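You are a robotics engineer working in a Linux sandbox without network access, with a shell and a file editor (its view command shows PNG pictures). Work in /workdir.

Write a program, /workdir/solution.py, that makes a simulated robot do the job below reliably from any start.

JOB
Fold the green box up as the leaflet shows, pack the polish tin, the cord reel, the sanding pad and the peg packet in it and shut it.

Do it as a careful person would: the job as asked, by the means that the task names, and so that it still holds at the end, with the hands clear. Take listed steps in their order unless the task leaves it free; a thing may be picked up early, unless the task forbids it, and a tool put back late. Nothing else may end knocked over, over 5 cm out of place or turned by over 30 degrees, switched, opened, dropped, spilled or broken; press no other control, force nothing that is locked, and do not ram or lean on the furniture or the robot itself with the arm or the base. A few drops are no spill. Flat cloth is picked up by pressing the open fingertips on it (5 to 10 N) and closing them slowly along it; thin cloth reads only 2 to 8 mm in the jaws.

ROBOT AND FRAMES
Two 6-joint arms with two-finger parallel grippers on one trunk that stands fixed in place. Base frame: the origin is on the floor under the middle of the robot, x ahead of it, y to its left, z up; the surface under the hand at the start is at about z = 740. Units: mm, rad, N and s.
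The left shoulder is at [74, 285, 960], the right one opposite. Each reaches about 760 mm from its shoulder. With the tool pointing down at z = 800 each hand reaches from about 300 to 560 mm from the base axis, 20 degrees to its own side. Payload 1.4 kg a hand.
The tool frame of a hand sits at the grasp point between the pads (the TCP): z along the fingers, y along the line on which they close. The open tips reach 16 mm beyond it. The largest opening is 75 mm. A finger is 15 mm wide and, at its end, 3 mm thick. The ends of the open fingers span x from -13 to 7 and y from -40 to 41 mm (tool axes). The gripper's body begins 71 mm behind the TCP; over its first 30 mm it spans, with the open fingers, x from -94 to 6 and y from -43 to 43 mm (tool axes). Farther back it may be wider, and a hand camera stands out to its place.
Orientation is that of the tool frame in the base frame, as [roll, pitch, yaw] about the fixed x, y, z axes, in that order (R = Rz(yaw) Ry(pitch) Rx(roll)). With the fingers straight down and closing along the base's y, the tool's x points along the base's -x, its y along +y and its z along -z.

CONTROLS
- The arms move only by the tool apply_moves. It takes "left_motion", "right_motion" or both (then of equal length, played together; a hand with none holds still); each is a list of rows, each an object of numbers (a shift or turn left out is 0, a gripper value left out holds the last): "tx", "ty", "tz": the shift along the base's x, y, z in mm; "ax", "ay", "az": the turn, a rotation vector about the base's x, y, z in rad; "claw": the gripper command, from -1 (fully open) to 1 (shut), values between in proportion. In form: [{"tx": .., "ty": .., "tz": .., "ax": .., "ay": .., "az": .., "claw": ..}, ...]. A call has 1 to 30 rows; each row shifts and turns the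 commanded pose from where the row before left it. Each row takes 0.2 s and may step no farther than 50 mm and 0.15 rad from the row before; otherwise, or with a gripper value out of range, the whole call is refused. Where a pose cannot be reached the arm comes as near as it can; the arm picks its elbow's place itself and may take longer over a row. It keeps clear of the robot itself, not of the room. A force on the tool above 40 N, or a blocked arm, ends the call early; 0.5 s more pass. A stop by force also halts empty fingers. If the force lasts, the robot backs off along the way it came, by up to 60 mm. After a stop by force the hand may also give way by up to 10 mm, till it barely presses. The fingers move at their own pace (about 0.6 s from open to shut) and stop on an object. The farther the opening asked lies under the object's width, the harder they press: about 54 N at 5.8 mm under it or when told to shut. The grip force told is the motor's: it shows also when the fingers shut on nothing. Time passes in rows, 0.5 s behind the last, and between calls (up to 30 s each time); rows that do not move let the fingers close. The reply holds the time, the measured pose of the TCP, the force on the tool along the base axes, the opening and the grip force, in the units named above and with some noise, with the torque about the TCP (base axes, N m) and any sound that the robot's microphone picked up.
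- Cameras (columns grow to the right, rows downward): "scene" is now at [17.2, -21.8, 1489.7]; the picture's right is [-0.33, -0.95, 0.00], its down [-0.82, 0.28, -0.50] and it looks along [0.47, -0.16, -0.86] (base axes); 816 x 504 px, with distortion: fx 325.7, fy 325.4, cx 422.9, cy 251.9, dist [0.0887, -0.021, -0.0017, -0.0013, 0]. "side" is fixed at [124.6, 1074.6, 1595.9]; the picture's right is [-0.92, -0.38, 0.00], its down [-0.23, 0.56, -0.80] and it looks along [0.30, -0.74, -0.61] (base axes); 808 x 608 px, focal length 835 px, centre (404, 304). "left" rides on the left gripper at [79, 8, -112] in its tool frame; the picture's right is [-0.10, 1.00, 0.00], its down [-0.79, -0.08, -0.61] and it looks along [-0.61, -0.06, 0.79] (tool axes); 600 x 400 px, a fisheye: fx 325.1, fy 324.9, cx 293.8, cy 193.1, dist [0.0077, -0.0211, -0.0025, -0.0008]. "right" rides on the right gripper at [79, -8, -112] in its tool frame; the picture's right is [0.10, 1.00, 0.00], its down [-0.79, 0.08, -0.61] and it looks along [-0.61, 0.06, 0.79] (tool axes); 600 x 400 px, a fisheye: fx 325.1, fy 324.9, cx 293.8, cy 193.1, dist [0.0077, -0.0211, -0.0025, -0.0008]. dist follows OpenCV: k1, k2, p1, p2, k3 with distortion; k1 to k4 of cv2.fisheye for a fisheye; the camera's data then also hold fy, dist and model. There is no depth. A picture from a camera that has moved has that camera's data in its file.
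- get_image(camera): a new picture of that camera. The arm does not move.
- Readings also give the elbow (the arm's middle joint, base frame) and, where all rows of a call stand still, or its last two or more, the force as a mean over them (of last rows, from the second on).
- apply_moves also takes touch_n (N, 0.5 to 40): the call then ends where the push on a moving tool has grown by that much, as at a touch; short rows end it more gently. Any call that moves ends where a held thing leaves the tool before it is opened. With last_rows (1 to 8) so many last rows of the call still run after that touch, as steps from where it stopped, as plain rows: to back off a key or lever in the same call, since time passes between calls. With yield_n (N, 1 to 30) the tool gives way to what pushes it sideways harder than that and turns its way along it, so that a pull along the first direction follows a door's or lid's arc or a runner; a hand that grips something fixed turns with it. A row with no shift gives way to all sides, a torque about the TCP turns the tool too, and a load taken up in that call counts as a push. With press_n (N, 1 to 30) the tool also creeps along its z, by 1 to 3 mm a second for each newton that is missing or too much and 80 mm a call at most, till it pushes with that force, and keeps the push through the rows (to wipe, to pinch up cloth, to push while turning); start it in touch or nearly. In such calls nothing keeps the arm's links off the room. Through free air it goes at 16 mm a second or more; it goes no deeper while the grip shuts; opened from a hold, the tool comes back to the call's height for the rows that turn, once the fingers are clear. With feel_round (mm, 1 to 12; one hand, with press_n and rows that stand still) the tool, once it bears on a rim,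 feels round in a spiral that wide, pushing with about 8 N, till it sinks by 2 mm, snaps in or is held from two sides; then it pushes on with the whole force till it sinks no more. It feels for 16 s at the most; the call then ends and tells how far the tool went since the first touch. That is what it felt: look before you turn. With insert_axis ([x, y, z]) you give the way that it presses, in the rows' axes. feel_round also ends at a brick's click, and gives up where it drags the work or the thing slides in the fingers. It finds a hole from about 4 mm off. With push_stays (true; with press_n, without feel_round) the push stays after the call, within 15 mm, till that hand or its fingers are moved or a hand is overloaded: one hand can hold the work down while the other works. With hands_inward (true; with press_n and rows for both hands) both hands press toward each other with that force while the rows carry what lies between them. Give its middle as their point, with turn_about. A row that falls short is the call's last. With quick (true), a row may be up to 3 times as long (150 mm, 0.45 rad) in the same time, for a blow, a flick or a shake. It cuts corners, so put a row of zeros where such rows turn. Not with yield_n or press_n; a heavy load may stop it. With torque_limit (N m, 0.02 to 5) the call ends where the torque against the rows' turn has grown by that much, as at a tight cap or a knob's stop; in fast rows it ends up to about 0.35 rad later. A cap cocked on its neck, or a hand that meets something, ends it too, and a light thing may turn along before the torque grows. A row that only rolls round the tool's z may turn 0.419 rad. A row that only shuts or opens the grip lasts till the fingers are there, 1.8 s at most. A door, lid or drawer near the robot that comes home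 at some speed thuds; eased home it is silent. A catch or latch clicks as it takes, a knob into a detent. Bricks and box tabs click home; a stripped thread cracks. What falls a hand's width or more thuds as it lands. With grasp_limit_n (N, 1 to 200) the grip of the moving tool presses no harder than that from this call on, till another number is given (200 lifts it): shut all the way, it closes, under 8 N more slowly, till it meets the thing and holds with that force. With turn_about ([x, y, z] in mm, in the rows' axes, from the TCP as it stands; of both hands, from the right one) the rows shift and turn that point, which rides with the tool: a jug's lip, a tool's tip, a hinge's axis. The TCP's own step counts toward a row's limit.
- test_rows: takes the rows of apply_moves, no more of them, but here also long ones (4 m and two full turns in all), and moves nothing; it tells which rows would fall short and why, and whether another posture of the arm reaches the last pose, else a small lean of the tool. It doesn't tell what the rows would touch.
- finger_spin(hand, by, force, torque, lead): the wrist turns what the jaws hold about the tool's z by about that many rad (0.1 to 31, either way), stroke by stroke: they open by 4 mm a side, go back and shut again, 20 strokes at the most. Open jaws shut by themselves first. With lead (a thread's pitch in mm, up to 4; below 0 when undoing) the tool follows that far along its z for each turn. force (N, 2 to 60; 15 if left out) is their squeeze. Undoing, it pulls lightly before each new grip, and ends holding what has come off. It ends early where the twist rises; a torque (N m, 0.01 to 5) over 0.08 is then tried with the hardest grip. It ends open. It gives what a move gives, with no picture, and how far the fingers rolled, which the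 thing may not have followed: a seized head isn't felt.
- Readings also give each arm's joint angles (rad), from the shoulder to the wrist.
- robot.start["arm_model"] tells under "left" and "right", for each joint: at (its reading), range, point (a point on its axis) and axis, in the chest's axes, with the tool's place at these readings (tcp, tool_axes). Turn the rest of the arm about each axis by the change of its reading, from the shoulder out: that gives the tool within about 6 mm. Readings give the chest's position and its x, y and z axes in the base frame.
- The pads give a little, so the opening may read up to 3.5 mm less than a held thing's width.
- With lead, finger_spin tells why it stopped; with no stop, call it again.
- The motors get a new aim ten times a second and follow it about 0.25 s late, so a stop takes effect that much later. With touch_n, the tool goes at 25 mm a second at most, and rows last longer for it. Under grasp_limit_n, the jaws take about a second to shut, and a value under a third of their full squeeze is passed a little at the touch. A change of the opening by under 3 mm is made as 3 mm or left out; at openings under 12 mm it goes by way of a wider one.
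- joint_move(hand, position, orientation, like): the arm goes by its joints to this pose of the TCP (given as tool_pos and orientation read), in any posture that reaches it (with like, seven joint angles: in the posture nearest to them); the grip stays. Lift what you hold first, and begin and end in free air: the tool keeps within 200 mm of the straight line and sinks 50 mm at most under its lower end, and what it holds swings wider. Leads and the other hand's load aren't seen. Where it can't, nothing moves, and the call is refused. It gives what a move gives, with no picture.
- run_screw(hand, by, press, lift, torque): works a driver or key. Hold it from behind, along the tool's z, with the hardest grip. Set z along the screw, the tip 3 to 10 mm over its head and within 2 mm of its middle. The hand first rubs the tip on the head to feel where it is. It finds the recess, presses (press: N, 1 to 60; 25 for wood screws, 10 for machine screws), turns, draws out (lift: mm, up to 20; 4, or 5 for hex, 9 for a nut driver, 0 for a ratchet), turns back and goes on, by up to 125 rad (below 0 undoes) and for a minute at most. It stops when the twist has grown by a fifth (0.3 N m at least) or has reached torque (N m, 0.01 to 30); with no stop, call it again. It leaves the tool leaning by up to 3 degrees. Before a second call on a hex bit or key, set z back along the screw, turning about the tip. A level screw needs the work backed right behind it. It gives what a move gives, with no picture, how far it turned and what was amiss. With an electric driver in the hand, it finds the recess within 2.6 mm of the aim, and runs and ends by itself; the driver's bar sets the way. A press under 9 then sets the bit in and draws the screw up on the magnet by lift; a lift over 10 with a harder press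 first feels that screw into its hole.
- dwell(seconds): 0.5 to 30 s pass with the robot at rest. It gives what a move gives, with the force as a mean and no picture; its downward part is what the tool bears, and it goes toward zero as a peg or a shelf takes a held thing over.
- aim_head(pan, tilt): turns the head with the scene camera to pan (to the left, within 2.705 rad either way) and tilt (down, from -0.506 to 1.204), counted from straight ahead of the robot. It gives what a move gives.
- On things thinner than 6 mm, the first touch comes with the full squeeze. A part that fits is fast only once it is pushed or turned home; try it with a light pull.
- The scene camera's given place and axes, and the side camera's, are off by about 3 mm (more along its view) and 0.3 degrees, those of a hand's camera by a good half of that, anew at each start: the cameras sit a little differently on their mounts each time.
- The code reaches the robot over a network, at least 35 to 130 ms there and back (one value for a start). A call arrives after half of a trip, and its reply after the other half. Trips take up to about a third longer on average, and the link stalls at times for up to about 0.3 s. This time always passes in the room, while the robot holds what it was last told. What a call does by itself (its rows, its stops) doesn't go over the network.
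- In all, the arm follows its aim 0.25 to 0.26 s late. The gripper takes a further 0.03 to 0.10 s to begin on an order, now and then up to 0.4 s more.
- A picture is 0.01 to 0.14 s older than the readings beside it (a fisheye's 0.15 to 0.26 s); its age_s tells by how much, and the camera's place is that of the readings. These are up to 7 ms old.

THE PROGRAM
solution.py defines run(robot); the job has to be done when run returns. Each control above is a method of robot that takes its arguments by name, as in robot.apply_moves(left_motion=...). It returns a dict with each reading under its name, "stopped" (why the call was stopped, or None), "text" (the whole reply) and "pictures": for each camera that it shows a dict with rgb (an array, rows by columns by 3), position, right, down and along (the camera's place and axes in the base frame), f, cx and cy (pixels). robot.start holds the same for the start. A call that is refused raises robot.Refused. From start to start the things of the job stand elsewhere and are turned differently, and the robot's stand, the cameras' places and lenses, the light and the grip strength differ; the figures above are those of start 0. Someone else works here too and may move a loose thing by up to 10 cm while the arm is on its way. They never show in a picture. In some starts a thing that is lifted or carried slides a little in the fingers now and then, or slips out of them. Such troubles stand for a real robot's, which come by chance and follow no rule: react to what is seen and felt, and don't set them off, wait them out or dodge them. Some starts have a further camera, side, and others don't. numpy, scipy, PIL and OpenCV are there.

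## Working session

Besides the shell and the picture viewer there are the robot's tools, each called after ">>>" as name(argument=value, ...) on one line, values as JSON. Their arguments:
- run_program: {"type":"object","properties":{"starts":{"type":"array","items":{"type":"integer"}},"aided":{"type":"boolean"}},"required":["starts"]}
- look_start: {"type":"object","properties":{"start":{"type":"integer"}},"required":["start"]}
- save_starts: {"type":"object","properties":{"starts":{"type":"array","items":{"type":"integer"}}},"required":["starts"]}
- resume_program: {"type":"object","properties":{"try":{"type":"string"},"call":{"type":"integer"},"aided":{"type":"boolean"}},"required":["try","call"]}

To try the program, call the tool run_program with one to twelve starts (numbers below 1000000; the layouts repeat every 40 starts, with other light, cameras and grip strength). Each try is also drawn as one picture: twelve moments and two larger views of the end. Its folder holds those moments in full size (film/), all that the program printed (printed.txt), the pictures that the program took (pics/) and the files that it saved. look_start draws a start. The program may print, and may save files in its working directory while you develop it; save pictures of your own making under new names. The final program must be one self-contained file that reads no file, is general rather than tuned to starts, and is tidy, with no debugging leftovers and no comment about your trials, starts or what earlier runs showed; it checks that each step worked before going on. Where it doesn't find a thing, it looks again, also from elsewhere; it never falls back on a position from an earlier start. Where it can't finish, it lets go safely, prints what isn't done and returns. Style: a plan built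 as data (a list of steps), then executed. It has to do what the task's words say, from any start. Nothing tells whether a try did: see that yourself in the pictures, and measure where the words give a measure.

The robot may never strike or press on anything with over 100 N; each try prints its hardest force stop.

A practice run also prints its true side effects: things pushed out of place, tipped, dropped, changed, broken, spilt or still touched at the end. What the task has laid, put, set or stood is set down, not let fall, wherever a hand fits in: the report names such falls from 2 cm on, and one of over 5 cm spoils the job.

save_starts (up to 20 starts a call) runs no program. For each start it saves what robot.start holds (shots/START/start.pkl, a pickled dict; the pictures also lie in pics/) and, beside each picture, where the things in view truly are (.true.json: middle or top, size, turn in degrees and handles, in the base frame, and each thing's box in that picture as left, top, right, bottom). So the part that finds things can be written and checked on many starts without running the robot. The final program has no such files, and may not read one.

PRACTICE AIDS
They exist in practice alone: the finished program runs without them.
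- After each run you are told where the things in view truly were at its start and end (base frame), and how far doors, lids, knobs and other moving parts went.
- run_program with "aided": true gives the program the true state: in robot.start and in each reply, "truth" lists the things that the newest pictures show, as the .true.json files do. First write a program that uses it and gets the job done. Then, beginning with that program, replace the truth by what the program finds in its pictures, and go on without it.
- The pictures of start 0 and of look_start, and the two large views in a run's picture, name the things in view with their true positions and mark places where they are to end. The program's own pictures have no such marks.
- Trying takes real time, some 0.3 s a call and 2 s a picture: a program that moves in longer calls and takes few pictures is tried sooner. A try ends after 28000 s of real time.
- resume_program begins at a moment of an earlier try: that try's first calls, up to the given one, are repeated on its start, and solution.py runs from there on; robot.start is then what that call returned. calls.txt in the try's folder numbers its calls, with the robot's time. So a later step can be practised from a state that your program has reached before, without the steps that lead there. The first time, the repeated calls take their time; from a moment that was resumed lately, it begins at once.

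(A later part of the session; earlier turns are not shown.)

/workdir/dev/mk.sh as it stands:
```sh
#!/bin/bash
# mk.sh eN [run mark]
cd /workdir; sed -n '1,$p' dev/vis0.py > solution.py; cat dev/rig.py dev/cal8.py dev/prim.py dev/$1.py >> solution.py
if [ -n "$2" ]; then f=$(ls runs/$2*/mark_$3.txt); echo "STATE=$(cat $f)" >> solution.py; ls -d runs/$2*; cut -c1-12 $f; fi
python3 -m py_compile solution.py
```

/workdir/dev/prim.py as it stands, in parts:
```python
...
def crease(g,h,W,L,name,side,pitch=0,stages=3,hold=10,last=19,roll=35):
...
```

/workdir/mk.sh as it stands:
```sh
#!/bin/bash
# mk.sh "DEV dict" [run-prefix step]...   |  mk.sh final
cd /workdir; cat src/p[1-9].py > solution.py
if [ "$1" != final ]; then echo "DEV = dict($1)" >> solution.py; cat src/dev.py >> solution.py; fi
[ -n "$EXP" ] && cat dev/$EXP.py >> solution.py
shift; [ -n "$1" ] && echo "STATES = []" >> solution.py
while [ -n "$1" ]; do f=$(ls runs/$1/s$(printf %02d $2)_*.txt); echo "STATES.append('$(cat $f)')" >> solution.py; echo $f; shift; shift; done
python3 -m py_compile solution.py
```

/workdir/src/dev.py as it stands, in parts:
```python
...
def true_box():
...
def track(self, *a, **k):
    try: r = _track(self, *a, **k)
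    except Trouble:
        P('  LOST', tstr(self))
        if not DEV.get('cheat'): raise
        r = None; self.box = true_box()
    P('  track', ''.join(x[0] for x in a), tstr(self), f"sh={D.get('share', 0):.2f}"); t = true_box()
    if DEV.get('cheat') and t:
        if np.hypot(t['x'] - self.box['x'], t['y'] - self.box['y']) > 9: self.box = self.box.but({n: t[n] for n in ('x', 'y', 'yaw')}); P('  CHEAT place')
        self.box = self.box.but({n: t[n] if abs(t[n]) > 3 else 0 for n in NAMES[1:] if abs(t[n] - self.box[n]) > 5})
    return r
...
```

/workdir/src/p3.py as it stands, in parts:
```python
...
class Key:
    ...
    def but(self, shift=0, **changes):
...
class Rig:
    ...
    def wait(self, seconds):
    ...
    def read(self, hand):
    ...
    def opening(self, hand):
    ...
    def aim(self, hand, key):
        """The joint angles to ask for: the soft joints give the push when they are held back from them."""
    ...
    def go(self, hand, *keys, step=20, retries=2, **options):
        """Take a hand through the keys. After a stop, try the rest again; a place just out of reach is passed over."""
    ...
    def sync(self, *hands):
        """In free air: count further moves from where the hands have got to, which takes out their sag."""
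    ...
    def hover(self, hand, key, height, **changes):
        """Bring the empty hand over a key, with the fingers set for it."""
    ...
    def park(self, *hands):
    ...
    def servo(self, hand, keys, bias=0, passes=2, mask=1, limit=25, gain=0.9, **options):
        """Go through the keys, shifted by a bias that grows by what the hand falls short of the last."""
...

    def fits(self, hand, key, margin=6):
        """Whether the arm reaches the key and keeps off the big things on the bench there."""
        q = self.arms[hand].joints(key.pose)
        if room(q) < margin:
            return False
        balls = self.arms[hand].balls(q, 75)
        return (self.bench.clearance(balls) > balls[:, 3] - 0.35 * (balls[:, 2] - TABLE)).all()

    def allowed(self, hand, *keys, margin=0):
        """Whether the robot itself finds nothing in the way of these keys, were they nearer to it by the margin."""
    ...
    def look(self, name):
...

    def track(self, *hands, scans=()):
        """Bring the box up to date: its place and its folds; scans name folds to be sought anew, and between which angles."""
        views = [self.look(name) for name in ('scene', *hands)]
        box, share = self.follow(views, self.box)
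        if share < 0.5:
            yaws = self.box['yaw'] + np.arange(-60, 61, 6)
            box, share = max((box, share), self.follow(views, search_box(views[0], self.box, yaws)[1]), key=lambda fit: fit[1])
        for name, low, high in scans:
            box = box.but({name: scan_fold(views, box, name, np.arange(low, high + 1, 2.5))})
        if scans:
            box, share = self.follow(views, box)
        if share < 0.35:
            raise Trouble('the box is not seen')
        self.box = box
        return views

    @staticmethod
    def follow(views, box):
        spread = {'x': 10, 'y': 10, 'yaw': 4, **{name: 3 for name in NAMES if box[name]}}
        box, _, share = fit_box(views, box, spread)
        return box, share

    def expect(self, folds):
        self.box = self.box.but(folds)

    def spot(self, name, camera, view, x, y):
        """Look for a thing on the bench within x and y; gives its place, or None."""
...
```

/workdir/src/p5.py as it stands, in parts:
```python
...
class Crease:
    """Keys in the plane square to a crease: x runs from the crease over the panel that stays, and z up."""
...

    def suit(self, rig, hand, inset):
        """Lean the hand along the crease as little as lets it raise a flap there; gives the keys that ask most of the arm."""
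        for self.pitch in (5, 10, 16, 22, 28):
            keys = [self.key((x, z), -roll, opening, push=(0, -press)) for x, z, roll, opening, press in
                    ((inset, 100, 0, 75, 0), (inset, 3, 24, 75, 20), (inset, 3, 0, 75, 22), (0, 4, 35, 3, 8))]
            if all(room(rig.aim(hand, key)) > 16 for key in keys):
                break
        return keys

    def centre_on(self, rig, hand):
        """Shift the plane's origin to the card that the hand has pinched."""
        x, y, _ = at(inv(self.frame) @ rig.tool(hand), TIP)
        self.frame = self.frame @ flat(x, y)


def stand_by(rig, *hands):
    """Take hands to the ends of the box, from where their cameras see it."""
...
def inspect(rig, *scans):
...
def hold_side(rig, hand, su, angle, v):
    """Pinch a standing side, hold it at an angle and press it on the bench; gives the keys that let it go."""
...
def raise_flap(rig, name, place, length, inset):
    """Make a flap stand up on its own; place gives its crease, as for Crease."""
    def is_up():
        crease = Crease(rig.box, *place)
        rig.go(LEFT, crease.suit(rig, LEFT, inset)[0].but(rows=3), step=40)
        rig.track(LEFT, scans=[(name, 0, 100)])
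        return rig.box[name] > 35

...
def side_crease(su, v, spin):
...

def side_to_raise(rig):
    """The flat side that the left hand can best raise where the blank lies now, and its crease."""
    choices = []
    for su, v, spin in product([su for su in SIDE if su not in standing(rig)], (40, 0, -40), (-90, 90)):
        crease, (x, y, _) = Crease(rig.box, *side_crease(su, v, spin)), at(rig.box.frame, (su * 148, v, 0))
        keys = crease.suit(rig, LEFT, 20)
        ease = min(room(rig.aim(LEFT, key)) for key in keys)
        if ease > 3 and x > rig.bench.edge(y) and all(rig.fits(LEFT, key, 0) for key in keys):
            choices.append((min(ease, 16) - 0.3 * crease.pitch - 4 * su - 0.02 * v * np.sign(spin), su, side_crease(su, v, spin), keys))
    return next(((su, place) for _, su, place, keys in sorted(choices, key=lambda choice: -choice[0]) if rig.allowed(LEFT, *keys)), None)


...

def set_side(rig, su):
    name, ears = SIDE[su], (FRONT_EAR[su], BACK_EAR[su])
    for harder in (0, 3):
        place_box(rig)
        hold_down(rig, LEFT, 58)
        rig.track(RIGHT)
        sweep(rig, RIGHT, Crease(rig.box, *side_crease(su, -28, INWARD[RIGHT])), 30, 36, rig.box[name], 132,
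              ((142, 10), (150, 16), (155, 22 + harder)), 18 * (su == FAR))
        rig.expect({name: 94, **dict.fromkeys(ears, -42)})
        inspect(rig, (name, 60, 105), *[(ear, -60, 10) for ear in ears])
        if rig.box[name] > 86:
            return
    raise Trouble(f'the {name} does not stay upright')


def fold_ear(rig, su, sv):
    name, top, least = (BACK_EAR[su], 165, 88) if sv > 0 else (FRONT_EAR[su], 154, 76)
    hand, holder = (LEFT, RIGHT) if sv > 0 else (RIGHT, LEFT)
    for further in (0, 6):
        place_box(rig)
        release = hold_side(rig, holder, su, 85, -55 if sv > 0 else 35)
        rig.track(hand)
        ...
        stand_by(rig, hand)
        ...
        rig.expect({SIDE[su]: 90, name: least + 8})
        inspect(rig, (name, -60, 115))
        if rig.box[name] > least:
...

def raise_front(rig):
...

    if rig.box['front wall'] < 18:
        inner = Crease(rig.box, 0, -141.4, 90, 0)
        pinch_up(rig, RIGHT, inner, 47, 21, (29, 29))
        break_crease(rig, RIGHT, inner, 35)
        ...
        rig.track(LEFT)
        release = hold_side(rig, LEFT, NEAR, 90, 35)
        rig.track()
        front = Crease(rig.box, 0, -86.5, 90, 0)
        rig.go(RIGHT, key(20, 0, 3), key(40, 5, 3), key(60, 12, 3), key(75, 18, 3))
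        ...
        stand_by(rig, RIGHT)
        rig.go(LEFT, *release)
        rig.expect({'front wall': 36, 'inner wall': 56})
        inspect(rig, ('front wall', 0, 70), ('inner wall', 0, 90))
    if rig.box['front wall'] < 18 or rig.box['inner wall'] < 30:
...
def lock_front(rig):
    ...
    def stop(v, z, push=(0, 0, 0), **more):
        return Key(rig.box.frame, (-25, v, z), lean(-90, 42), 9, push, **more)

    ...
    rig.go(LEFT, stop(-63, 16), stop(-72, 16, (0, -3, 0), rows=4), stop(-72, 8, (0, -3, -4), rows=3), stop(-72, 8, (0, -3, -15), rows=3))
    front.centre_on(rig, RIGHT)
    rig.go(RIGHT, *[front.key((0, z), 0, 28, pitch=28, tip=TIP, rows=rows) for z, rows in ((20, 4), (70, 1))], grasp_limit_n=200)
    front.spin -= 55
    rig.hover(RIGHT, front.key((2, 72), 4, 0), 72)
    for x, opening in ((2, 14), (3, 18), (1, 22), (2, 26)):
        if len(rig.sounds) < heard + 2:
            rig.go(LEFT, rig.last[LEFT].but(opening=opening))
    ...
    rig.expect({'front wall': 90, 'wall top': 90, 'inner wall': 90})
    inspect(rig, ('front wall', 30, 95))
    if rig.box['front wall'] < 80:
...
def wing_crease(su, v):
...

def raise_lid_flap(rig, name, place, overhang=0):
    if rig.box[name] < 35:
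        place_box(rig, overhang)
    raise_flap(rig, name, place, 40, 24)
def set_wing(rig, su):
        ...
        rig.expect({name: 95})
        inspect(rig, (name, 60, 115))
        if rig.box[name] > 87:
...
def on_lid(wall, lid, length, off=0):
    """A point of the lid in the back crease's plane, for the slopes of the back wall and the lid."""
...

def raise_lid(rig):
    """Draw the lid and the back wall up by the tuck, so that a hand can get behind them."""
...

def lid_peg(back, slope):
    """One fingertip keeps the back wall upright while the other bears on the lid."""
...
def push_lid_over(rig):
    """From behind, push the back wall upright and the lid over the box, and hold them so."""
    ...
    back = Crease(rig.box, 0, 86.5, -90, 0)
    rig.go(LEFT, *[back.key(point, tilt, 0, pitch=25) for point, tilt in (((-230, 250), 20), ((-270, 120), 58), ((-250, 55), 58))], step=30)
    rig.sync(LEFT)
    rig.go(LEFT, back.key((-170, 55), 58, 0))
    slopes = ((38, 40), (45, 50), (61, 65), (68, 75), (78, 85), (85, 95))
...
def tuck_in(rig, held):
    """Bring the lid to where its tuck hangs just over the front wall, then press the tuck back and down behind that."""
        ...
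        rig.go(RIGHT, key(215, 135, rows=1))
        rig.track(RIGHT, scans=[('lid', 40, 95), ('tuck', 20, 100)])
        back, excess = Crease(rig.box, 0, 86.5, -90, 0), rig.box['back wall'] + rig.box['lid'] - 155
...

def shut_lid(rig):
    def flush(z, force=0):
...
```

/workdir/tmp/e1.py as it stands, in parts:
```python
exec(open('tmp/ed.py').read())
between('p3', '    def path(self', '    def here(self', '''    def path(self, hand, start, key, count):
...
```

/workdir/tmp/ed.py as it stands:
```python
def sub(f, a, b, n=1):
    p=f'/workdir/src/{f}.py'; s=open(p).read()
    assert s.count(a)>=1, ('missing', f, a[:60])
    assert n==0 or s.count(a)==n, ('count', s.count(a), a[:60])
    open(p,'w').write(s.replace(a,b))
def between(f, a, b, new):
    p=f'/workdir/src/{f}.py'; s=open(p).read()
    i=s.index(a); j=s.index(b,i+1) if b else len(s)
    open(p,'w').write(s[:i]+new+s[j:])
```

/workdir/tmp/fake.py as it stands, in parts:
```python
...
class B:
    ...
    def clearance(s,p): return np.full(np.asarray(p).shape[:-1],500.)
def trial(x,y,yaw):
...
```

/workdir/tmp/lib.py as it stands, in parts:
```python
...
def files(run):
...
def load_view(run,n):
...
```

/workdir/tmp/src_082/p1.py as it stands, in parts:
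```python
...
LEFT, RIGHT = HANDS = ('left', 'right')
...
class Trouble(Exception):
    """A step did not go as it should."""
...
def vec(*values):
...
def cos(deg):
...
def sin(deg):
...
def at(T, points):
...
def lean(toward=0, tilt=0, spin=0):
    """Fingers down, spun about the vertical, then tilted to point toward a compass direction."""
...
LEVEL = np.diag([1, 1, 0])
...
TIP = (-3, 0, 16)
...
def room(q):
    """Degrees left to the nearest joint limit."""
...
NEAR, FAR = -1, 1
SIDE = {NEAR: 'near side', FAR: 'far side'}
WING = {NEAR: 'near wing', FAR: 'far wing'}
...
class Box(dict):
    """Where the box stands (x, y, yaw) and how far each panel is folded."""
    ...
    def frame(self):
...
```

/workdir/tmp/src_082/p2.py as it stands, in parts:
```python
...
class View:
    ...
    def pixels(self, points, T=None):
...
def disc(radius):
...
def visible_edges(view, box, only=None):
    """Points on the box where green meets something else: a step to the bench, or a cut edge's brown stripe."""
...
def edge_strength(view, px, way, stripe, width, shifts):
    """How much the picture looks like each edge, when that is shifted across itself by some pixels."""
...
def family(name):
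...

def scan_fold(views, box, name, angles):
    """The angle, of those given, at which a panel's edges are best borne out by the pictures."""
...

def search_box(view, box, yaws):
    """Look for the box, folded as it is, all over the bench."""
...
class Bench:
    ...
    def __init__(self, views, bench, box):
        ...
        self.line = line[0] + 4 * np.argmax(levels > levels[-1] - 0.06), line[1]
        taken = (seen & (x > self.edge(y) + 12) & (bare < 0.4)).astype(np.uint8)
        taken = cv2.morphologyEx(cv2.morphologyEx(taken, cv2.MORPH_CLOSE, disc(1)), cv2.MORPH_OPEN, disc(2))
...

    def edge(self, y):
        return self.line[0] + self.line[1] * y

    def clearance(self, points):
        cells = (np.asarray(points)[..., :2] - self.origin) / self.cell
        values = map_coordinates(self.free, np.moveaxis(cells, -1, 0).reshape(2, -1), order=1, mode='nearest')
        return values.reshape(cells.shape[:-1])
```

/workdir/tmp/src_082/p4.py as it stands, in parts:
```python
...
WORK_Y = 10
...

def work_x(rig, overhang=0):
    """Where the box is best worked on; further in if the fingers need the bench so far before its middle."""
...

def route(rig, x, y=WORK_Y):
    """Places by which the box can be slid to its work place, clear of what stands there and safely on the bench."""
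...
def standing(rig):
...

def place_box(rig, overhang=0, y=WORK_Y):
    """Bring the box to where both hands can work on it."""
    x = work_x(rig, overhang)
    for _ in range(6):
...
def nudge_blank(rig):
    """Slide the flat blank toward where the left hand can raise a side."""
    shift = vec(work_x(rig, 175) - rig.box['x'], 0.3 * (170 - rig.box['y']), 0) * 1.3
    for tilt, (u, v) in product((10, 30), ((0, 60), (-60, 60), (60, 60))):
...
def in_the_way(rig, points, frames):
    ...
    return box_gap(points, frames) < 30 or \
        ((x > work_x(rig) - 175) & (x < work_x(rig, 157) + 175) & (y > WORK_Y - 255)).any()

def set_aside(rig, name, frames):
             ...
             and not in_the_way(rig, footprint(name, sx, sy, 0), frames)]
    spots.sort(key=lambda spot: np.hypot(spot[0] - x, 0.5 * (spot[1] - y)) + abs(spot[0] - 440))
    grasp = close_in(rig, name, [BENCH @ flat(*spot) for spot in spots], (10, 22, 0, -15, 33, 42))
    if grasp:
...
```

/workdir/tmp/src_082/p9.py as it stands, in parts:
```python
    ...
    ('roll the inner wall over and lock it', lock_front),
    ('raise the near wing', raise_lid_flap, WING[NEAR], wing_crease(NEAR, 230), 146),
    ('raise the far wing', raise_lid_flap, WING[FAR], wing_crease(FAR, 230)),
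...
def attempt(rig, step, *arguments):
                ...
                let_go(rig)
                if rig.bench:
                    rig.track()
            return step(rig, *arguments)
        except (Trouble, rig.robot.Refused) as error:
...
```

```bash
cd /workdir; cat > tmp/e2.py <<'EOF'
exec(open('tmp/ed.py').read())
# joint scans
between('p2', 'def scan_fold(', 'def search_box(', '''def scan_folds(views, box, ranges):
    """The box with some folds set, within their ranges, so that its edges are best borne out by the pictures."""
    def score(trial):
        total = 0
        for view in views:
            index, point, way, stripe, width = visible_edges(view, trial, family(next(iter(ranges))))
            strength = edge_strength(view, view.pixels(trial.place(index, point)), way, stripe, width, vec(-1, 0, 1))
            total += np.sum(np.clip(strength.max(1), 0, 0.8) - 0.3)
        return total

    steps = [np.arange(low, high + 1, 2.5 * len(ranges)) for low, high in ranges.values()]
    return max((box.but(dict(zip(ranges, angles))) for angles in product(*steps)), key=score)


''')
between('p3', '    def track(', '    @staticmethod', '''    def track(self, *hands, scans=()):
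        """Bring the box up to date: its place and its folds; scans name folds to be sought anew, and between which angles."""
        views = [self.look(name) for name in ('scene', *hands)]
        box, share = self.follow(views, self.box)
        if share < 0.5:
            found = self.follow(views, search_box(views[0], self.box, self.box['yaw'] + np.arange(-60, 61, 6))[1])
            if found[1] > max(0.55, share):
                box, share = found
        for ranges in scans:
            box = scan_folds(views, box, ranges)
        if scans:
            box, share = self.follow(views, box)
        if share < 0.35:
            raise Trouble('the box is not seen')
        self.box = box

''')
sub('p5', "rig.track(LEFT, scans=[(name, 0, 100)])", "rig.track(LEFT, scans=[{name: (0, 100)}])")
sub('p5', "inspect(rig, (name, 60, 105), *[(ear, -60, 10) for ear in ears])", "inspect(rig, {name: (60, 105)}, *[{ear: (-60, 10)} for ear in ears])")
sub('p5', "inspect(rig, (name, -60, 115))", "inspect(rig, {name: (-60, 115)})")
sub('p5', "inspect(rig, ('front wall', 0, 70), ('inner wall', 0, 90))", "inspect(rig, {'front wall': (0, 70)}, {'inner wall': (0, 90)})")
sub('p5', "inspect(rig, ('front wall', 30, 95))", "inspect(rig, {'front wall': (30, 95)})")
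sub('p5', "inspect(rig, (name, 60, 115))", "inspect(rig, {name: (60, 115)})")
sub('p5', "scans=[('lid', 40, 95), ('tuck', 20, 100)]", "scans=[{'lid': (40, 95)}, {'tuck': (20, 100)}]")
# bench: hidden parts
between('p2', "        taken = (seen & (x > self.edge(y) + 12)", "    def edge(self, y):", '''        on_bench = x > self.edge(y) + 12
        self.free = self.distances(on_bench & seen & (bare < 0.4))
        self.sure = self.distances(on_bench & (seen & (bare < 0.4) | ~top.shown & ~other.shown))

    def distances(self, taken):
        """How far each cell is from the big patches among those taken."""
        taken = cv2.morphologyEx(cv2.morphologyEx(taken.astype(np.uint8), cv2.MORPH_CLOSE, disc(1)), cv2.MORPH_OPEN, disc(2))
        fixed = cv2.morphologyEx(taken, cv2.MORPH_OPEN, disc(11))
        for _ in range(14):
            fixed = cv2.dilate(fixed, disc(1)) & taken
        outside, inside = (np.minimum(cv2.distanceTransform(mask, cv2.DIST_L2, 3), 200) for mask in (1 - fixed, fixed))
        return (outside - inside) * self.cell

''')
sub('p2', '''    def clearance(self, points):
        cells''', '''    def clearance(self, points, sure=False):
        """The distance from big things; if it is to be sure, also from what the arms have hidden."""
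        cells''')
sub('p2', "map_coordinates(self.free, np", "map_coordinates(self.sure if sure else self.free, np")
sub('p4', "np.hypot(spot[0] - x, 0.5 * (spot[1] - y)) + abs(spot[0] - 440))", "np.hypot(spot[0] - x, 0.5 * (spot[1] - y)) + abs(spot[0] - 440)\n               + 10 * max(0, 65 - rig.bench.clearance(spot, sure=True)))")
between('p4', 'def work_x(', 'def route(', '''def work_x(rig, flap=0):
    """Where the box is best worked on; further in if the fingers are to raise a flap that ends so far before its middle."""
    edge = rig.bench.edge(WORK_Y)
    return max(np.clip(edge + 155, 378, 385), edge + 95, edge + flap + 23, 394 * bool(flap))


''')
sub('p4', 'def place_box(rig, overhang=0, y=WORK_Y):', 'def place_box(rig, flap=0, y=WORK_Y):')
sub('p4', 'x = work_x(rig, overhang)', 'x = work_x(rig, flap)')
sub('p4', 'work_x(rig, 175) - rig.box', 'work_x(rig, 140) - rig.box')
sub('p4', 'work_x(rig, 157) + 175', 'work_x(rig, 134) + 175')
sub('p5', '''def raise_lid_flap(rig, name, place, overhang=0):
    if rig.box[name] < 35:
        place_box(rig, overhang)''', '''def raise_lid_flap(rig, name, place):
    if rig.box[name] < 35:
        place_box(rig, 123 * (name == WING[NEAR]))''')
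sub('p9', "wing_crease(NEAR, 230), 146)", "wing_crease(NEAR, 230))")
between('p5', '    def suit(', '    def centre_on(', '''    def suit(self, rig, hand, inset):
        """Lean the hand along the crease as little as lets it raise a flap there; gives the keys that ask most of the arm."""
        def hardest(pitch):
            self.pitch = pitch
            return [self.key((x, z), -roll, opening, push=(0, -press)) for x, z, roll, opening, press in
                    ((inset, 100, 0, 75, 0), (inset, 3, 24, 75, 20), (inset, 3, 0, 75, 22), (0, 4, 30, 3, 8))]

        return hardest(max((5, 10, 16, 22, 28), key=lambda pitch: rig.ease(hand, *hardest(pitch)) - 0.3 * pitch))

''')
sub('p3', '''    def fits(self''', '''    def ease(self, hand, *keys):
        """The least room that the keys leave the joints; more than 16 degrees is no better."""
        return min(16, *[room(self.aim(hand, key)) for key in keys])

    def fits(self''')
between('p5', 'def side_to_raise(', 'def set_side(', '''def side_to_raise(rig, pitch):
    """The flat side that the left hand can best raise where the blank lies now, leaning no more than given, and its crease."""
    choices = []
    for su, v, spin in product([su for su in SIDE if su not in standing(rig)], (40, 0, -40), (-90, 90)):
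        crease, (x, y, _) = Crease(rig.box, *side_crease(su, v, spin)), at(rig.box.frame, (su * 148, v, 0))
        keys = crease.suit(rig, LEFT, 20)
        ease = rig.ease(LEFT, *keys)
        if ease > 3 and crease.pitch <= pitch and x > rig.bench.edge(y) and all(rig.fits(LEFT, key, 0) for key in keys):
            choices.append((0.3 * crease.pitch - ease + 4 * su + 0.02 * v * np.sign(spin), su, side_crease(su, v, spin), keys))
    choices.sort(key=lambda choice: choice[0])
    return next(((su, place) for _, su, place, keys in choices if rig.allowed(LEFT, *keys, margin=8)), (None, None))


def raise_sides(rig, count):
    """Raise so many of the sides: the first where the blank lies, so that the box can be towed by it."""
    for y, pitch in ((0, 22), (70, 22), (130, 28), (180, 28), (180, 28))[min(rig.retry, 2):]:
        if len(standing(rig)) < count:
            if standing(rig):
                place_box(rig, 134 * (FAR in standing(rig)), WORK_Y + y)
            rig.park(RIGHT)
            su, place = side_to_raise(rig, pitch)
            if place:
                raise_flap(rig, SIDE[su], place, 48, 20)
            elif not standing(rig):
                nudge_blank(rig)
    if len(standing(rig)) < count:
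        raise Trouble('a side is out of reach')


''')
sub('p5', '''    if rig.box['front wall'] < 18:
        inner =''', '''    if rig.box['front wall'] < 18:
        place_box(rig)
        inner =''')
sub('p5', '''    release = hold_side(rig, LEFT, NEAR, 90, 35)
    rig.track(RIGHT)
    front = Crease(rig.box, 5''', '''    place_box(rig)
    release = hold_side(rig, LEFT, NEAR, 90, 35)
    rig.track(RIGHT)
    front = Crease(rig.box, 5''')
sub('p5', '''    rig.go(LEFT, *release)
    rig.expect({'front wall': 91, 'wall top': 57''', '''    front.centre_on(rig, RIGHT)
    if rig.opening(RIGHT) > 14:
        rig.go(RIGHT, *[front.key((0, 20), 0, 10, pitch=pitch, tip=TIP, rows=4, grip=True) for pitch in (28, 28, 18, 28, 18, 28)], grasp_limit_n=200)
    rig.go(RIGHT, front.key((0, 20), 0, 10, push=(0, -4), pitch=28, tip=TIP, rows=3, grip=True))
    rig.go(LEFT, *release)
    rig.expect({'front wall': 91, 'wall top': 57''')
sub('p5', 'lean(-90, 42), 9, push', 'lean(-90, 46), 9, push')
between('p5', 'def raise_lid(', 'def lid_peg(', '''def find_lid(rig, *hands):
    """Look how the back wall and the lid stand; gives where the lid ends, in the back crease's plane."""
    stand_by(rig, *hands)
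    rig.track(*HANDS, scans=[{'back wall': (0, 90), 'lid': (0, 95)}, {'tuck': (20, 100)}])
    return on_lid(rig.box['back wall'], rig.box['back wall'] + rig.box['lid'], 163)


def raise_lid(rig, end):
    """Draw the lid and the back wall up by the tuck, so that a hand can get behind them."""
    def key(angle, tilt, opening=3, depth=8, dx=0, **more):
        point = (on_lid(angle, angle, 163) if angle else end) + depth * vec(sin(tilt), cos(tilt)) + (dx, 0)
        return back.key(point, -tilt, opening, tip=(3, 0, 16), **more)

    back = Crease(rig.box, 15, 86.5, -90, 0, 38)
    rig.hover(LEFT, key(0, 0, 44, dx=-8), 90 + end[1])
    rig.go(LEFT, key(0, 0, 44, dx=-6), key(0, 0, 14, dx=-2, rows=3), key(0, 0, rows=5, grip=True), grasp_limit_n=200)
    if not 1 < rig.opening(LEFT) < 5:
        raise Trouble('the tuck is not in the fingers')
    angles = [angle for angle in (10, 20, 30, 40, 50, 60, 70, 78) if 211 * sin(angle) > end[1]]
    rig.go(LEFT, *[key(angle, max(0, 0.88 * angle - 30), grip=True) for angle in angles], step=15)
    rig.wait(2)
    rig.go(LEFT, key(65, 30, grip=True), key(55, 22, grip=True), key(45, 15, grip=True), key(45, 15, 40, rows=4), key(45, 15, 40, 60), step=15)
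    rig.go(LEFT, back.key((-250, 230), 0, 60))
    rig.expect({'back wall': 24})


''')
sub('p5', '''    rig.go(LEFT, *[back.key(point, tilt, 0, pitch=25) for point, tilt in (((-230, 250), 20), ((-270, 120), 58), ((-250, 55), 58))], step=30)
    rig.sync(LEFT)
    rig.go(LEFT, back.key((-170, 55), 58, 0))''', '''    rig.go(LEFT, back.key((-280, 120), 58, 0, pitch=25), back.key((-255, 42), 58, 0, pitch=25), step=30)
    rig.sync(LEFT)
    rig.go(LEFT, back.key((-170, 42), 58, 0))''')
between('p5', 'def shut_lid(', None, '''def press_lid(rig):
    """Press the lid's front edge down till it lies flush."""
    def flush(z, force=0):
        return back.key((169.5, z), -3, 22, push=(0, -force), rows=4)

    back = Crease(rig.box, 0, 86.5, -90, 0)
    rig.go(RIGHT, flush(100))
    rig.servo(RIGHT, [flush(78)], mask=LEVEL)
    bias = rig.last[RIGHT].p - flush(78).p
    rig.go(RIGHT, *[flush(z, force).but(bias) for z, force in ((62, 2), (53, 6), (51, 12))], step=8)
    rig.wait(2)
    rig.go(RIGHT, flush(53).but(bias), flush(120))


def shut_lid(rig):
    end = find_lid(rig, *HANDS) if rig.retry else on_lid(0, 0, 163)
    if end[0] > 150:
        press_lid(rig)
    else:
        back = Crease(rig.box, 0, 86.5, -90, 0)
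        rig.hover(RIGHT, back.key((200, 25), -50, 0), 80)
        rig.go(RIGHT, back.key((190, 25), -50, 0), back.key((176, 25), -50, 0, rows=3))
        for _ in range(2):
            if end[1] < 62:
                raise_lid(rig, end)
                end = find_lid(rig, LEFT)
        if end[1] < 62:
            raise Trouble('the lid does not stay up')
        tuck_in(rig, push_lid_over(rig))
        press_lid(rig)
        hold = rig.last[LEFT].but(push=np.zeros(3), rows=1)
        rig.go(LEFT, *[hold.but(back.frame[:3, :3] @ step) for step in ((-20, 0, 20), (-50, 0, 70))])
    rig.expect({'back wall': 88, 'lid': 92, 'tuck': 88})
    inspect(rig, {'back wall': (30, 92)}, {'lid': (30, 100)})
    if rig.box['back wall'] + rig.box['lid'] < 174:
        raise Trouble('the lid is not shut')
''')
sub('p9', '''                if rig.bench:
                    rig.track()''', '''                if rig.bench:
                    with suppress(Trouble):
                        rig.track()''')
sub('dev', "        r = None; self.box = true_box()", "        r = None; self.box = true_box()")
EOF
python3 tmp/e2.py; grep -n "= rig.track\|return rig.track\|scan_fold(" src/*.py; cat tmp/fake.py | head -50
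```

```text
src/p4.py:198:            return rig.track()
"""Kinematic dry run: a fake robot that follows its commands; reports joint room per step."""
import sys,pickle,numpy as np
src=''.join(open(f'src/p{i}.py').read() for i in (1,2,3,4,5,9)); exec(src)
st=pickle.load(open('shots/0/start.pkl','rb'))
class Fake:
    Refused=ValueError; start=st
class B:
    def edge(s,y): return EDGE+0*y
    def clearance(s,p): return np.full(np.asarray(p).shape[:-1],500.)
def trial(x,y,yaw):
    rig=Rig(Fake()); rig.bench=B(); rig.box=Box(x=x,y=y,yaw=yaw); worst={}; cur=[None]; t=[0]
    def call(control,**k):
        for h in HANDS:
            T=rig.command[h]; rig.reading[h+'_tool_pos']=T[:3,3]; rig.reading[h+'_orientation']=Rotation.from_matrix(T[:3,:3]).as_euler('xyz')
            if h+'_motion' in k and control=='apply_moves': rig.reading[h+'_opening']=rig.last[h].opening if rig.last[h].grip and rig.last[h].opening else rig.jaws[h]
        if control=='apply_moves': t[0]+=.2*len([v for n,v in k.items() if 'motion' in n][0])+.6
        if 'stop' in str(cur[0]) or 'lock' in str(cur[0]): rig.sounds+=['c']*2
        return dict(text='',stopped=None)
    rig.call=call; rig.allowed=lambda *a:True; rig.track=lambda *a,**k:None; rig.miss=lambda h,k:np.zeros(3)
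    aim=rig.aim
    def aim2(h,key):
        q=rig.arms[h].joints(key.pose); T,p,a=forward(h,q); q=q+np.cross(a,at(T,key.tip)-p)@key.push/1000/STIFFNESS
        m=np.degrees(np.minimum(q-LOW,HIGH-q)); k=(cur[0],h[0])
        if m.min()<worst.get(k,(99,))[0]: worst[k]=(m.min(),m.argmin(),at(inv(rig.box.frame),key.p).round())
        return aim(h,key)
    rig.aim=aim2; globals()['place_box']=lambda *a:None
    for title,step,*a in PLAN[3:]:
        if step in (pack,calibrate) or "tow" in title: continue
        cur[0]=title
        try: step(rig,*a)
        except Trouble as e: print('  trouble',title,e)
    print((x,y,yaw),'time',round(t[0]))
    for k,w in worst.items():
        if w[0]<3: print('    ',k,round(w[0],1),'joint',w[1],w[2])
EDGE=190
for a in ((363,-10,4),(399,30,4)): trial(*a)
```

```bash
cd /workdir; sed -i 's/            return rig.track()/            rig.track()\n            return/' src/p4.py; python3 tmp/fake.py 2>&1 | tail -30; cat > tmp/t1.py <<'EOF'
exec(open('tmp/lib.py').read())
import time
for run in ('082_start42', '082_start56'):
  F = files(run)
  ns = [n for n in F if F[n][2] == 'scene']
  for n in ns[-14:]:
    v, d = load_view(run, n); vs = [v]
    if n + 1 in F and F[n + 1][2] != 'scene': vs.append(load_view(run, n + 1)[0])
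    t = Box(d['true']); b = t.but({'back wall': 24, 'lid': 0, 'tuck': 62}); t0 = time.time()
    r = scan_folds(vs, b, {'back wall': (0, 90), 'lid': (0, 95)})
    print(run, n, len(vs), d['step'], round(t['back wall']), round(t['lid']), '->', r['back wall'], r['lid'], round(time.time() - t0, 1))
EOF
python3 tmp/t1.py
```

```text
Traceback (most recent call last):
  File "/workdir/tmp/fake.py", line 36, in <module>
    for a in ((363,-10,4),(399,30,4)): trial(*a)
                                       ~~~~~^^^^
  File "/workdir/tmp/fake.py", line 30, in trial
    try: step(rig,*a)
         ~~~~^^^^^^^^
  File "<string>", line 1453, in raise_sides
  File "<string>", line 1443, in side_to_raise
  File "<string>", line 1443, in <genexpr>
TypeError: trial.<locals>.<lambda>() got an unexpected keyword argument 'margin'
082_start42 668 1 pack the sanding pad 0 0 -> 0.0 0.0 2.6
082_start42 669 1 pack the sanding pad 0 0 -> 0.0 0.0 2.7
082_start42 680 1 pack the sanding pad 0 0 -> 0.0 0.0 2.6
082_start42 681 1 pack the sanding pad 0 0 -> 0.0 0.0 2.4
082_start42 682 1 pack the peg packet 0 0 -> 0.0 0.0 2.4
082_start42 683 1 pack the peg packet 0 0 -> 0.0 0.0 2.6
082_start42 696 1 pack the peg packet 0 0 -> 0.0 0.0 2.4
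082_start42 697 1 pack the peg packet 0 0 -> 0.0 0.0 2.4
082_start42 698 1 pack the polish tin 0 0 -> 0.0 0.0 2.4
082_start42 699 1 pack the polish tin 0 0 -> 0.0 0.0 2.4
082_start42 710 1 pack the polish tin 0 0 -> 0.0 0.0 2.3
082_start42 711 1 pack the polish tin 0 0 -> 0.0 0.0 2.3
082_start42 726 2 shut the lid 91 63 -> 90.0 65.0 4.5
082_start42 741 2 shut the lid 87 92 -> 85.0 95.0 4.5
082_start56 887 1 pack the polish tin 0 0 -> 0.0 0.0 2.3
082_start56 898 1 pack the polish tin 0 0 -> 0.0 0.0 2.3
082_start56 899 1 pack the polish tin 0 0 -> 0.0 0.0 2.3
082_start56 914 2 shut the lid 0 25 -> 0.0 25.0 4.5
082_start56 918 2 shut the lid 0 25 -> 0.0 20.0 4.6
082_start56 922 2 shut the lid 0 25 -> 0.0 20.0 4.5
082_start56 926 2 shut the lid 0 24 -> 0.0 20.0 4.5
082_start56 930 2 shut the lid 0 20 -> 0.0 15.0 4.6
082_start56 934 2 shut the lid 0 14 -> 0.0 10.0 4.6
082_start56 938 2 shut the lid 0 7 -> 0.0 5.0 4.7
082_start56 946 1 shut the lid 0 6 -> 0.0 0.0 2.4
082_start56 957 2 shut the lid 0 7 -> 0.0 5.0 4.5
082_start56 961 2 shut the lid 0 7 -> 5.0 0.0 4.5
082_start56 968 1 shut the lid 0 10 -> 0.0 5.0 2.2
```

```bash
cd /workdir; sed -i 's/rig.allowed=lambda \*a:True/rig.allowed=lambda *a,**k:True/' tmp/fake.py; python3 tmp/fake.py 2>&1 | tail -30; ./mk.sh "save=1,tries=3,trace=('pinch_up','nudge_blank','carry','draw_nearer','tow','raise_lid')"; wc -l solution.py
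```

```text
(363, -10, 4) time 729
     ('raise one side', 'l') -41.6 joint 5 [-66. -40. 100.]
     ('raise the other side', 'l') -38.8 joint 5 [ 87. -40.   4.]
(399, 30, 4) time 736
     ('raise one side', 'l') -35.6 joint 5 [-66. -40. 100.]
     ('raise the other side', 'l') -31.0 joint 5 [ 86. -40.   4.]
     ('set the far side upright', 'r') -4.1 joint 2 [ 67. -28.  32.]
1971 solution.py
```

>>> run_program(starts=[43,5,50,56,59,65,68,75,41,44,49,64], aided=true)

```text
start 43: the program ran to its end; ended at 1781 s after 958 calls; force stops 3, the hardest at 43 N; side effects: none; picture: runs/093_start43/film.png
truly, at the start (base frame, mm): green box middle [389.0, 83.0, 741.0], turned 12.0 degrees; polish tin middle [288.0, -312.0, 750.0], turned -24.0 degrees; green box inside top [389.0, 85.0, 743.0], turned 12.0 degrees; cord reel middle [212.0, -73.0, 751.0], turned 159.0 degrees; sanding pad middle [358.0, -189.0, 750.0], turned 105.0 degrees; peg packet middle [473.0, -190.0, 750.0], turned 149.0 degrees; green box left side middle [281.0, 61.0, 741.0], turned to 0.0 degrees (shut 90.0, open 0.0); green box left front ear middle [303.0, -49.0, 741.0], turned to -0.0 degrees (shut 90.0, open 0.0); green box left back ear middle [258.0, 169.0, 741.0], turned to 0.0 degrees (shut 90.0, open 0.0); green box front wall middle [411.0, -25.0, 741.0], turned to -0.0 degrees (shut 90.0, open 0.0); green box inner wall middle [422.0, -79.0, 741.0], turned to 0.0 degrees (shut 90.0, open 0.0); green box wall top middle [417.0, -52.0, 741.0], turned to -0.0 degrees (shut 90.0, open 0.0); green box back wall middle [366.0, 192.0, 741.0], turned to -0.0 degrees (shut 90.0, open 0.0); green box right side middle [497.0, 106.0, 741.0], turned to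 0.0 degrees (shut 90.0, open 0.0); green box left lid wing middle [246.0, 278.0, 741.0], turned to 0.0 degrees (shut 90.0, open 0.0); green box right front ear middle [520.0, -5.0, 741.0], turned to -0.0 degrees (shut 90.0, open 0.0)
truly, at the end (base frame, mm): green box middle [384.0, 0.0, 741.0], turned 0.0 degrees; polish tin middle [341.0, 33.0, 753.0], turned 36.0 degrees; green box inside top [384.0, 2.0, 743.0], turned 0.0 degrees; cord reel middle [425.0, -37.0, 754.0], turned 159.0 degrees; sanding pad middle [416.0, 36.0, 753.0], turned 178.0 degrees; peg packet middle [352.0, -42.0, 753.0], turned 179.0 degrees; green work shorts middle [402.0, -714.0, 768.0], its own corners (two of the hem, then the upper outer ends) [[459.0, -660.0, 741.0], [440.0, -809.0, 741.0], [394.0, -749.0, 764.0], [337.0, -576.0, 742.0]], the middle of its top edge [405.0, -635.0, 766.0], 22% lying open; green box left back ear middle [325.0, 84.0, 766.0], turned to 89.4 degrees (shut 90.0, open 0.0); green box left front ear middle [327.0, -83.0, 766.0], turned to 89.6 degrees (shut 90.0, open 0.0); green box back wall middle [384.0, 88.0, 766.0], turned to 87.4 degrees (shut 90.0, open 0.0); green box wall top middle [384.0, -83.0, 790.0], turned to 89.9 degrees (shut 90.0, open 0.0); green box front wall middle [384.0, -87.0, 766.0], turned to 89.4 degrees (shut 90.0, open 0.0); green box inner wall middle [384.0, -79.0, 766.0], turned to 89.2 degrees (shut 90.0, open 0.0); green box lid flap middle [384.0, -75.0, 771.0], turned to 87.2 degrees (shut 90.0, open 0.0); green box right back ear middle [443.0, 84.0, 765.0], turned to 89.5 degrees (shut 90.0, open 0.0); green box right front ear middle [441.0, -83.0, 765.0], turned to 89.6 degrees (shut 90.0, open 0.0)
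truly, parts that move: green box left side turns from 90 (shut) to 0 (open) degrees: 0 at the start, 0 to 157.6 on the way, 89.5 at the end; green box left front ear turns from 90 (shut) to 0 (open) degrees: -0 at the start, -67.8 to 146.4 on the way, 89.6 at the end; green box left back ear turns from 90 (shut) to 0 (open) degrees: 0 at the start, -67.8 to 162.3 on the way, 89.4 at the end; green box front wall turns from 90 (shut) to 0 (open) degrees: -0 at the start, -1.4 to 90.7 on the way, 89.4 at the end; green box inner wall turns from 90 (shut) to 0 (open) degrees: 0 at the start, -2.3 to 133.4 on the way, 89.2 at the end; green box wall top turns from 90 (shut) to 0 (open) degrees: -0 at the start, -0 to 92.1 on the way, 89.9 at the end; green box back wall turns from 90 (shut) to 0 (open) degrees: -0 at the start, -0.6 to 90.6 on the way, 87.4 at the end; green box right side turns from 90 (shut) to 0 (open) degrees: 0 at the start, 0 to 160.3 on the way, 91.4 at the end

start 5: the program ran to its end; ended at 1533 s after 809 calls; force stops 0; side effects: none; picture: runs/093_start5/film.png
truly, at the start (base frame, mm): green box middle [301.0, 270.0, 741.0], turned -10.0 degrees; polish tin middle [435.0, -77.0, 750.0], turned 142.0 degrees; green box inside top [301.0, 272.0, 743.0], turned -10.0 degrees; cord reel middle [338.0, -93.0, 751.0], turned -70.0 degrees; sanding pad middle [286.0, 9.0, 750.0], turned -18.0 degrees; peg packet middle [385.0, -195.0, 750.0], turned 112.0 degrees; green box front wall middle [282.0, 161.0, 741.0], turned to -0.0 degrees (shut 90.0, open 0.0); green box right side middle [410.0, 251.0, 741.0], turned to 0.0 degrees (shut 90.0, open 0.0); green box wall top middle [278.0, 134.0, 741.0], turned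 to -0.0 degrees (shut 90.0, open 0.0); green box right front ear middle [391.0, 141.0, 741.0], turned to -0.0 degrees (shut 90.0, open 0.0); green box inner wall middle [273.0, 107.0, 741.0], turned to 0.0 degrees (shut 90.0, open 0.0); green box left side middle [192.0, 289.0, 741.0], turned to 0.0 degrees (shut 90.0, open 0.0); green box back wall middle [320.0, 379.0, 741.0], turned to -0.0 degrees (shut 90.0, open 0.0); green box left front ear middle [173.0, 178.0, 741.0], turned to -0.0 degrees (shut 90.0, open 0.0); green box right back ear middle [428.0, 360.0, 741.0], turned to 0.0 degrees (shut 90.0, open 0.0); green box left back ear middle [211.0, 397.0, 741.0], turned to 0.0 degrees (shut 90.0, open 0.0)
truly, at the end (base frame, mm): green box middle [386.0, 4.0, 741.0], turned 0.0 degrees; cord reel middle [422.0, -33.0, 754.0], turned -10.0 degrees; sanding pad middle [414.0, 38.0, 753.0], turned -1.0 degrees; peg packet middle [355.0, -36.0, 753.0], turned 179.0 degrees; green work shorts middle [402.0, -514.0, 768.0], its own corners (two of the hem, then the upper outer ends) [[459.0, -460.0, 741.0], [440.0, -609.0, 741.0], [394.0, -549.0, 764.0], [337.0, -376.0, 742.0]], the middle of its top edge [405.0, -435.0, 766.0], 22% lying open; green box left back ear middle [327.0, 88.0, 765.0], turned to 89.4 degrees (shut 90.0, open 0.0); box leaflet middle [637.0, 347.0, 873.0], turned -97.0 degrees; green box left front ear middle [328.0, -79.0, 765.0], turned to 89.6 degrees (shut 90.0, open 0.0); green box wall top middle [386.0, -79.0, 789.0], turned to 92.4 degrees (shut 90.0, open 0.0); green box back wall middle [386.0, 92.0, 766.0], turned to 87.4 degrees (shut 90.0, open 0.0); green box front wall middle [386.0, -83.0, 766.0], turned to 89.4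 degrees (shut 90.0, open 0.0); green box inner wall middle [386.0, -75.0, 766.0], turned to 86.8 degrees (shut 90.0, open 0.0); green box lid flap middle [386.0, -71.0, 771.0], turned to 87.2 degrees (shut 90.0, open 0.0); green box right back ear middle [445.0, 87.0, 765.0], turned to 89.9 degrees (shut 90.0, open 0.0); green box right front ear middle [442.0, -79.0, 765.0], turned to 89.6 degrees (shut 90.0, open 0.0); green box left lid wing middle [305.0, 8.0, 771.0], turned to 94.1 degrees (shut 90.0, open 0.0)
truly, parts that move: green box front wall turns from 90 (shut) to 0 (open) degrees: -0 at the start, -0.2 to 90.5 on the way, 89.4 at the end; green box right side turns from 90 (shut) to 0 (open) degrees: 0 at the start, 0 to 160.2 on the way, 91.3 at the end; green box wall top turns from 90 (shut) to 0 (open) degrees: -0 at the start, -0.1 to 103.7 on the way, 92.4 at the end; green box right front ear turns from 90 (shut) to 0 (open) degrees: -0 at the start, -76.3 to 154.5 on the way, 89.6 at the end; green box inner wall turns from 90 (shut) to 0 (open) degrees: 0 at the start, -1.2 to 111.8 on the way, 86.8 at the end; green box left side turns from 90 (shut) to 0 (open) degrees: 0 at the start, 0 to 159.3 on the way, 90.1 at the end; green box back wall turns from 90 (shut) to 0 (open) degrees: -0 at the start, -0.6 to 90.6 on the way, 87.4 at the end; green box left front ear turns from 90 (shut) to 0 (open) degrees: -0 at the start, -73.4 to 148.1 on the way, 89.6 at the end

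start 50: the program ran to its end; ended at 858 s after 465 calls; force stops 0; side effects: none; picture: runs/093_start50/film.png
truly, at the start (base frame, mm): green box middle [390.0, 202.0, 741.0], turned 34.0 degrees; polish tin middle [468.0, -122.0, 750.0], turned 16.0 degrees; green box inside top [389.0, 203.0, 743.0], turned 34.0 degrees; cord reel middle [533.0, -21.0, 751.0], turned -89.0 degrees; sanding pad middle [536.0, -206.0, 750.0], turned -151.0 degrees; peg packet middle [385.0, -238.0, 750.0], turned 121.0 degrees; green box left side middle [298.0, 140.0, 741.0], turned to 0.0 degrees (shut 90.0, open 0.0); green box left front ear middle [361.0, 47.0, 741.0], turned to -0.0 degrees (shut 90.0, open 0.0); green box left back ear middle [237.0, 231.0, 741.0], turned to 0.0 degrees (shut 90.0, open 0.0); green box front wall middle [452.0, 110.0, 741.0], turned to -0.0 degrees (shut 90.0, open 0.0); green box wall top middle [467.0, 88.0, 741.0], turned to -0.0 degrees (shut 90.0, open 0.0); green box inner wall middle [482.0, 65.0, 741.0], turned to -0.0 degrees (shut 90.0, open 0.0); green box back wall middle [328.0, 294.0, 741.0], turned to -0.0 degrees (shut 90.0, open 0.0); green work shorts middle [502.0, -614.0, 768.0], its own corners (two of the hem, then the upper outer ends) [[559.0, -560.0, 741.0], [540.0, -709.0, 741.0], [494.0, -649.0, 764.0], [437.0, -476.0, 742.0]], the middle of its top edge [505.0, -535.0, 766.0], 22% lying open; green box left lid wing middle [183.0, 327.0, 741.0], turned to 0.0 degrees (shut 90.0, open 0.0); green box right side middle [481.0, 264.0, 741.0], turned to 0.0 degrees (shut 90.0, open 0.0)
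truly, at the end (base frame, mm): green box middle [385.0, 138.0, 741.0], turned -2.0 degrees; polish tin middle [444.0, -352.0, 750.0], turned 16.0 degrees; green box inside top [385.0, 140.0, 743.0], turned -2.0 degrees; cord reel middle [539.0, -361.0, 751.0], turned -88.0 degrees; sanding pad middle [535.0, -279.0, 750.0], turned -180.0 degrees; peg packet middle [433.0, -278.0, 750.0], turned 180.0 degrees; green box left side middle [275.0, 143.0, 742.0], turned to 1.2 degrees (shut 90.0, open 0.0); green box left back ear middle [280.0, 253.0, 743.0], turned to 1.3 degrees (shut 90.0, open 0.0); green box back wall middle [390.0, 249.0, 742.0], turned to 0.1 degrees (shut 90.0, open 0.0); green box left front ear middle [270.0, 30.0, 742.0], turned to 0.5 degrees (shut 90.0, open 0.0); green box front wall middle [380.0, 27.0, 742.0], turned to 0.3 degrees (shut 90.0, open 0.0); green box right side middle [482.0, 134.0, 763.0], turned to 65.3 degrees (shut 90.0, open 0.0); green box left lid wing middle [294.0, 361.0, 742.0], turned to 0.1 degrees (shut 90.0, open 0.0); green box right back ear middle [486.0, 244.0, 763.0], turned to 0.2 degrees (shut 90.0, open 0.0); green box lid middle [394.0, 354.0, 742.0], turned to -0.2 degrees (shut 90.0, open 0.0); green box wall top middle [379.0, 0.0, 742.0], turned to -0.0 degrees (shut 90.0, open 0.0)
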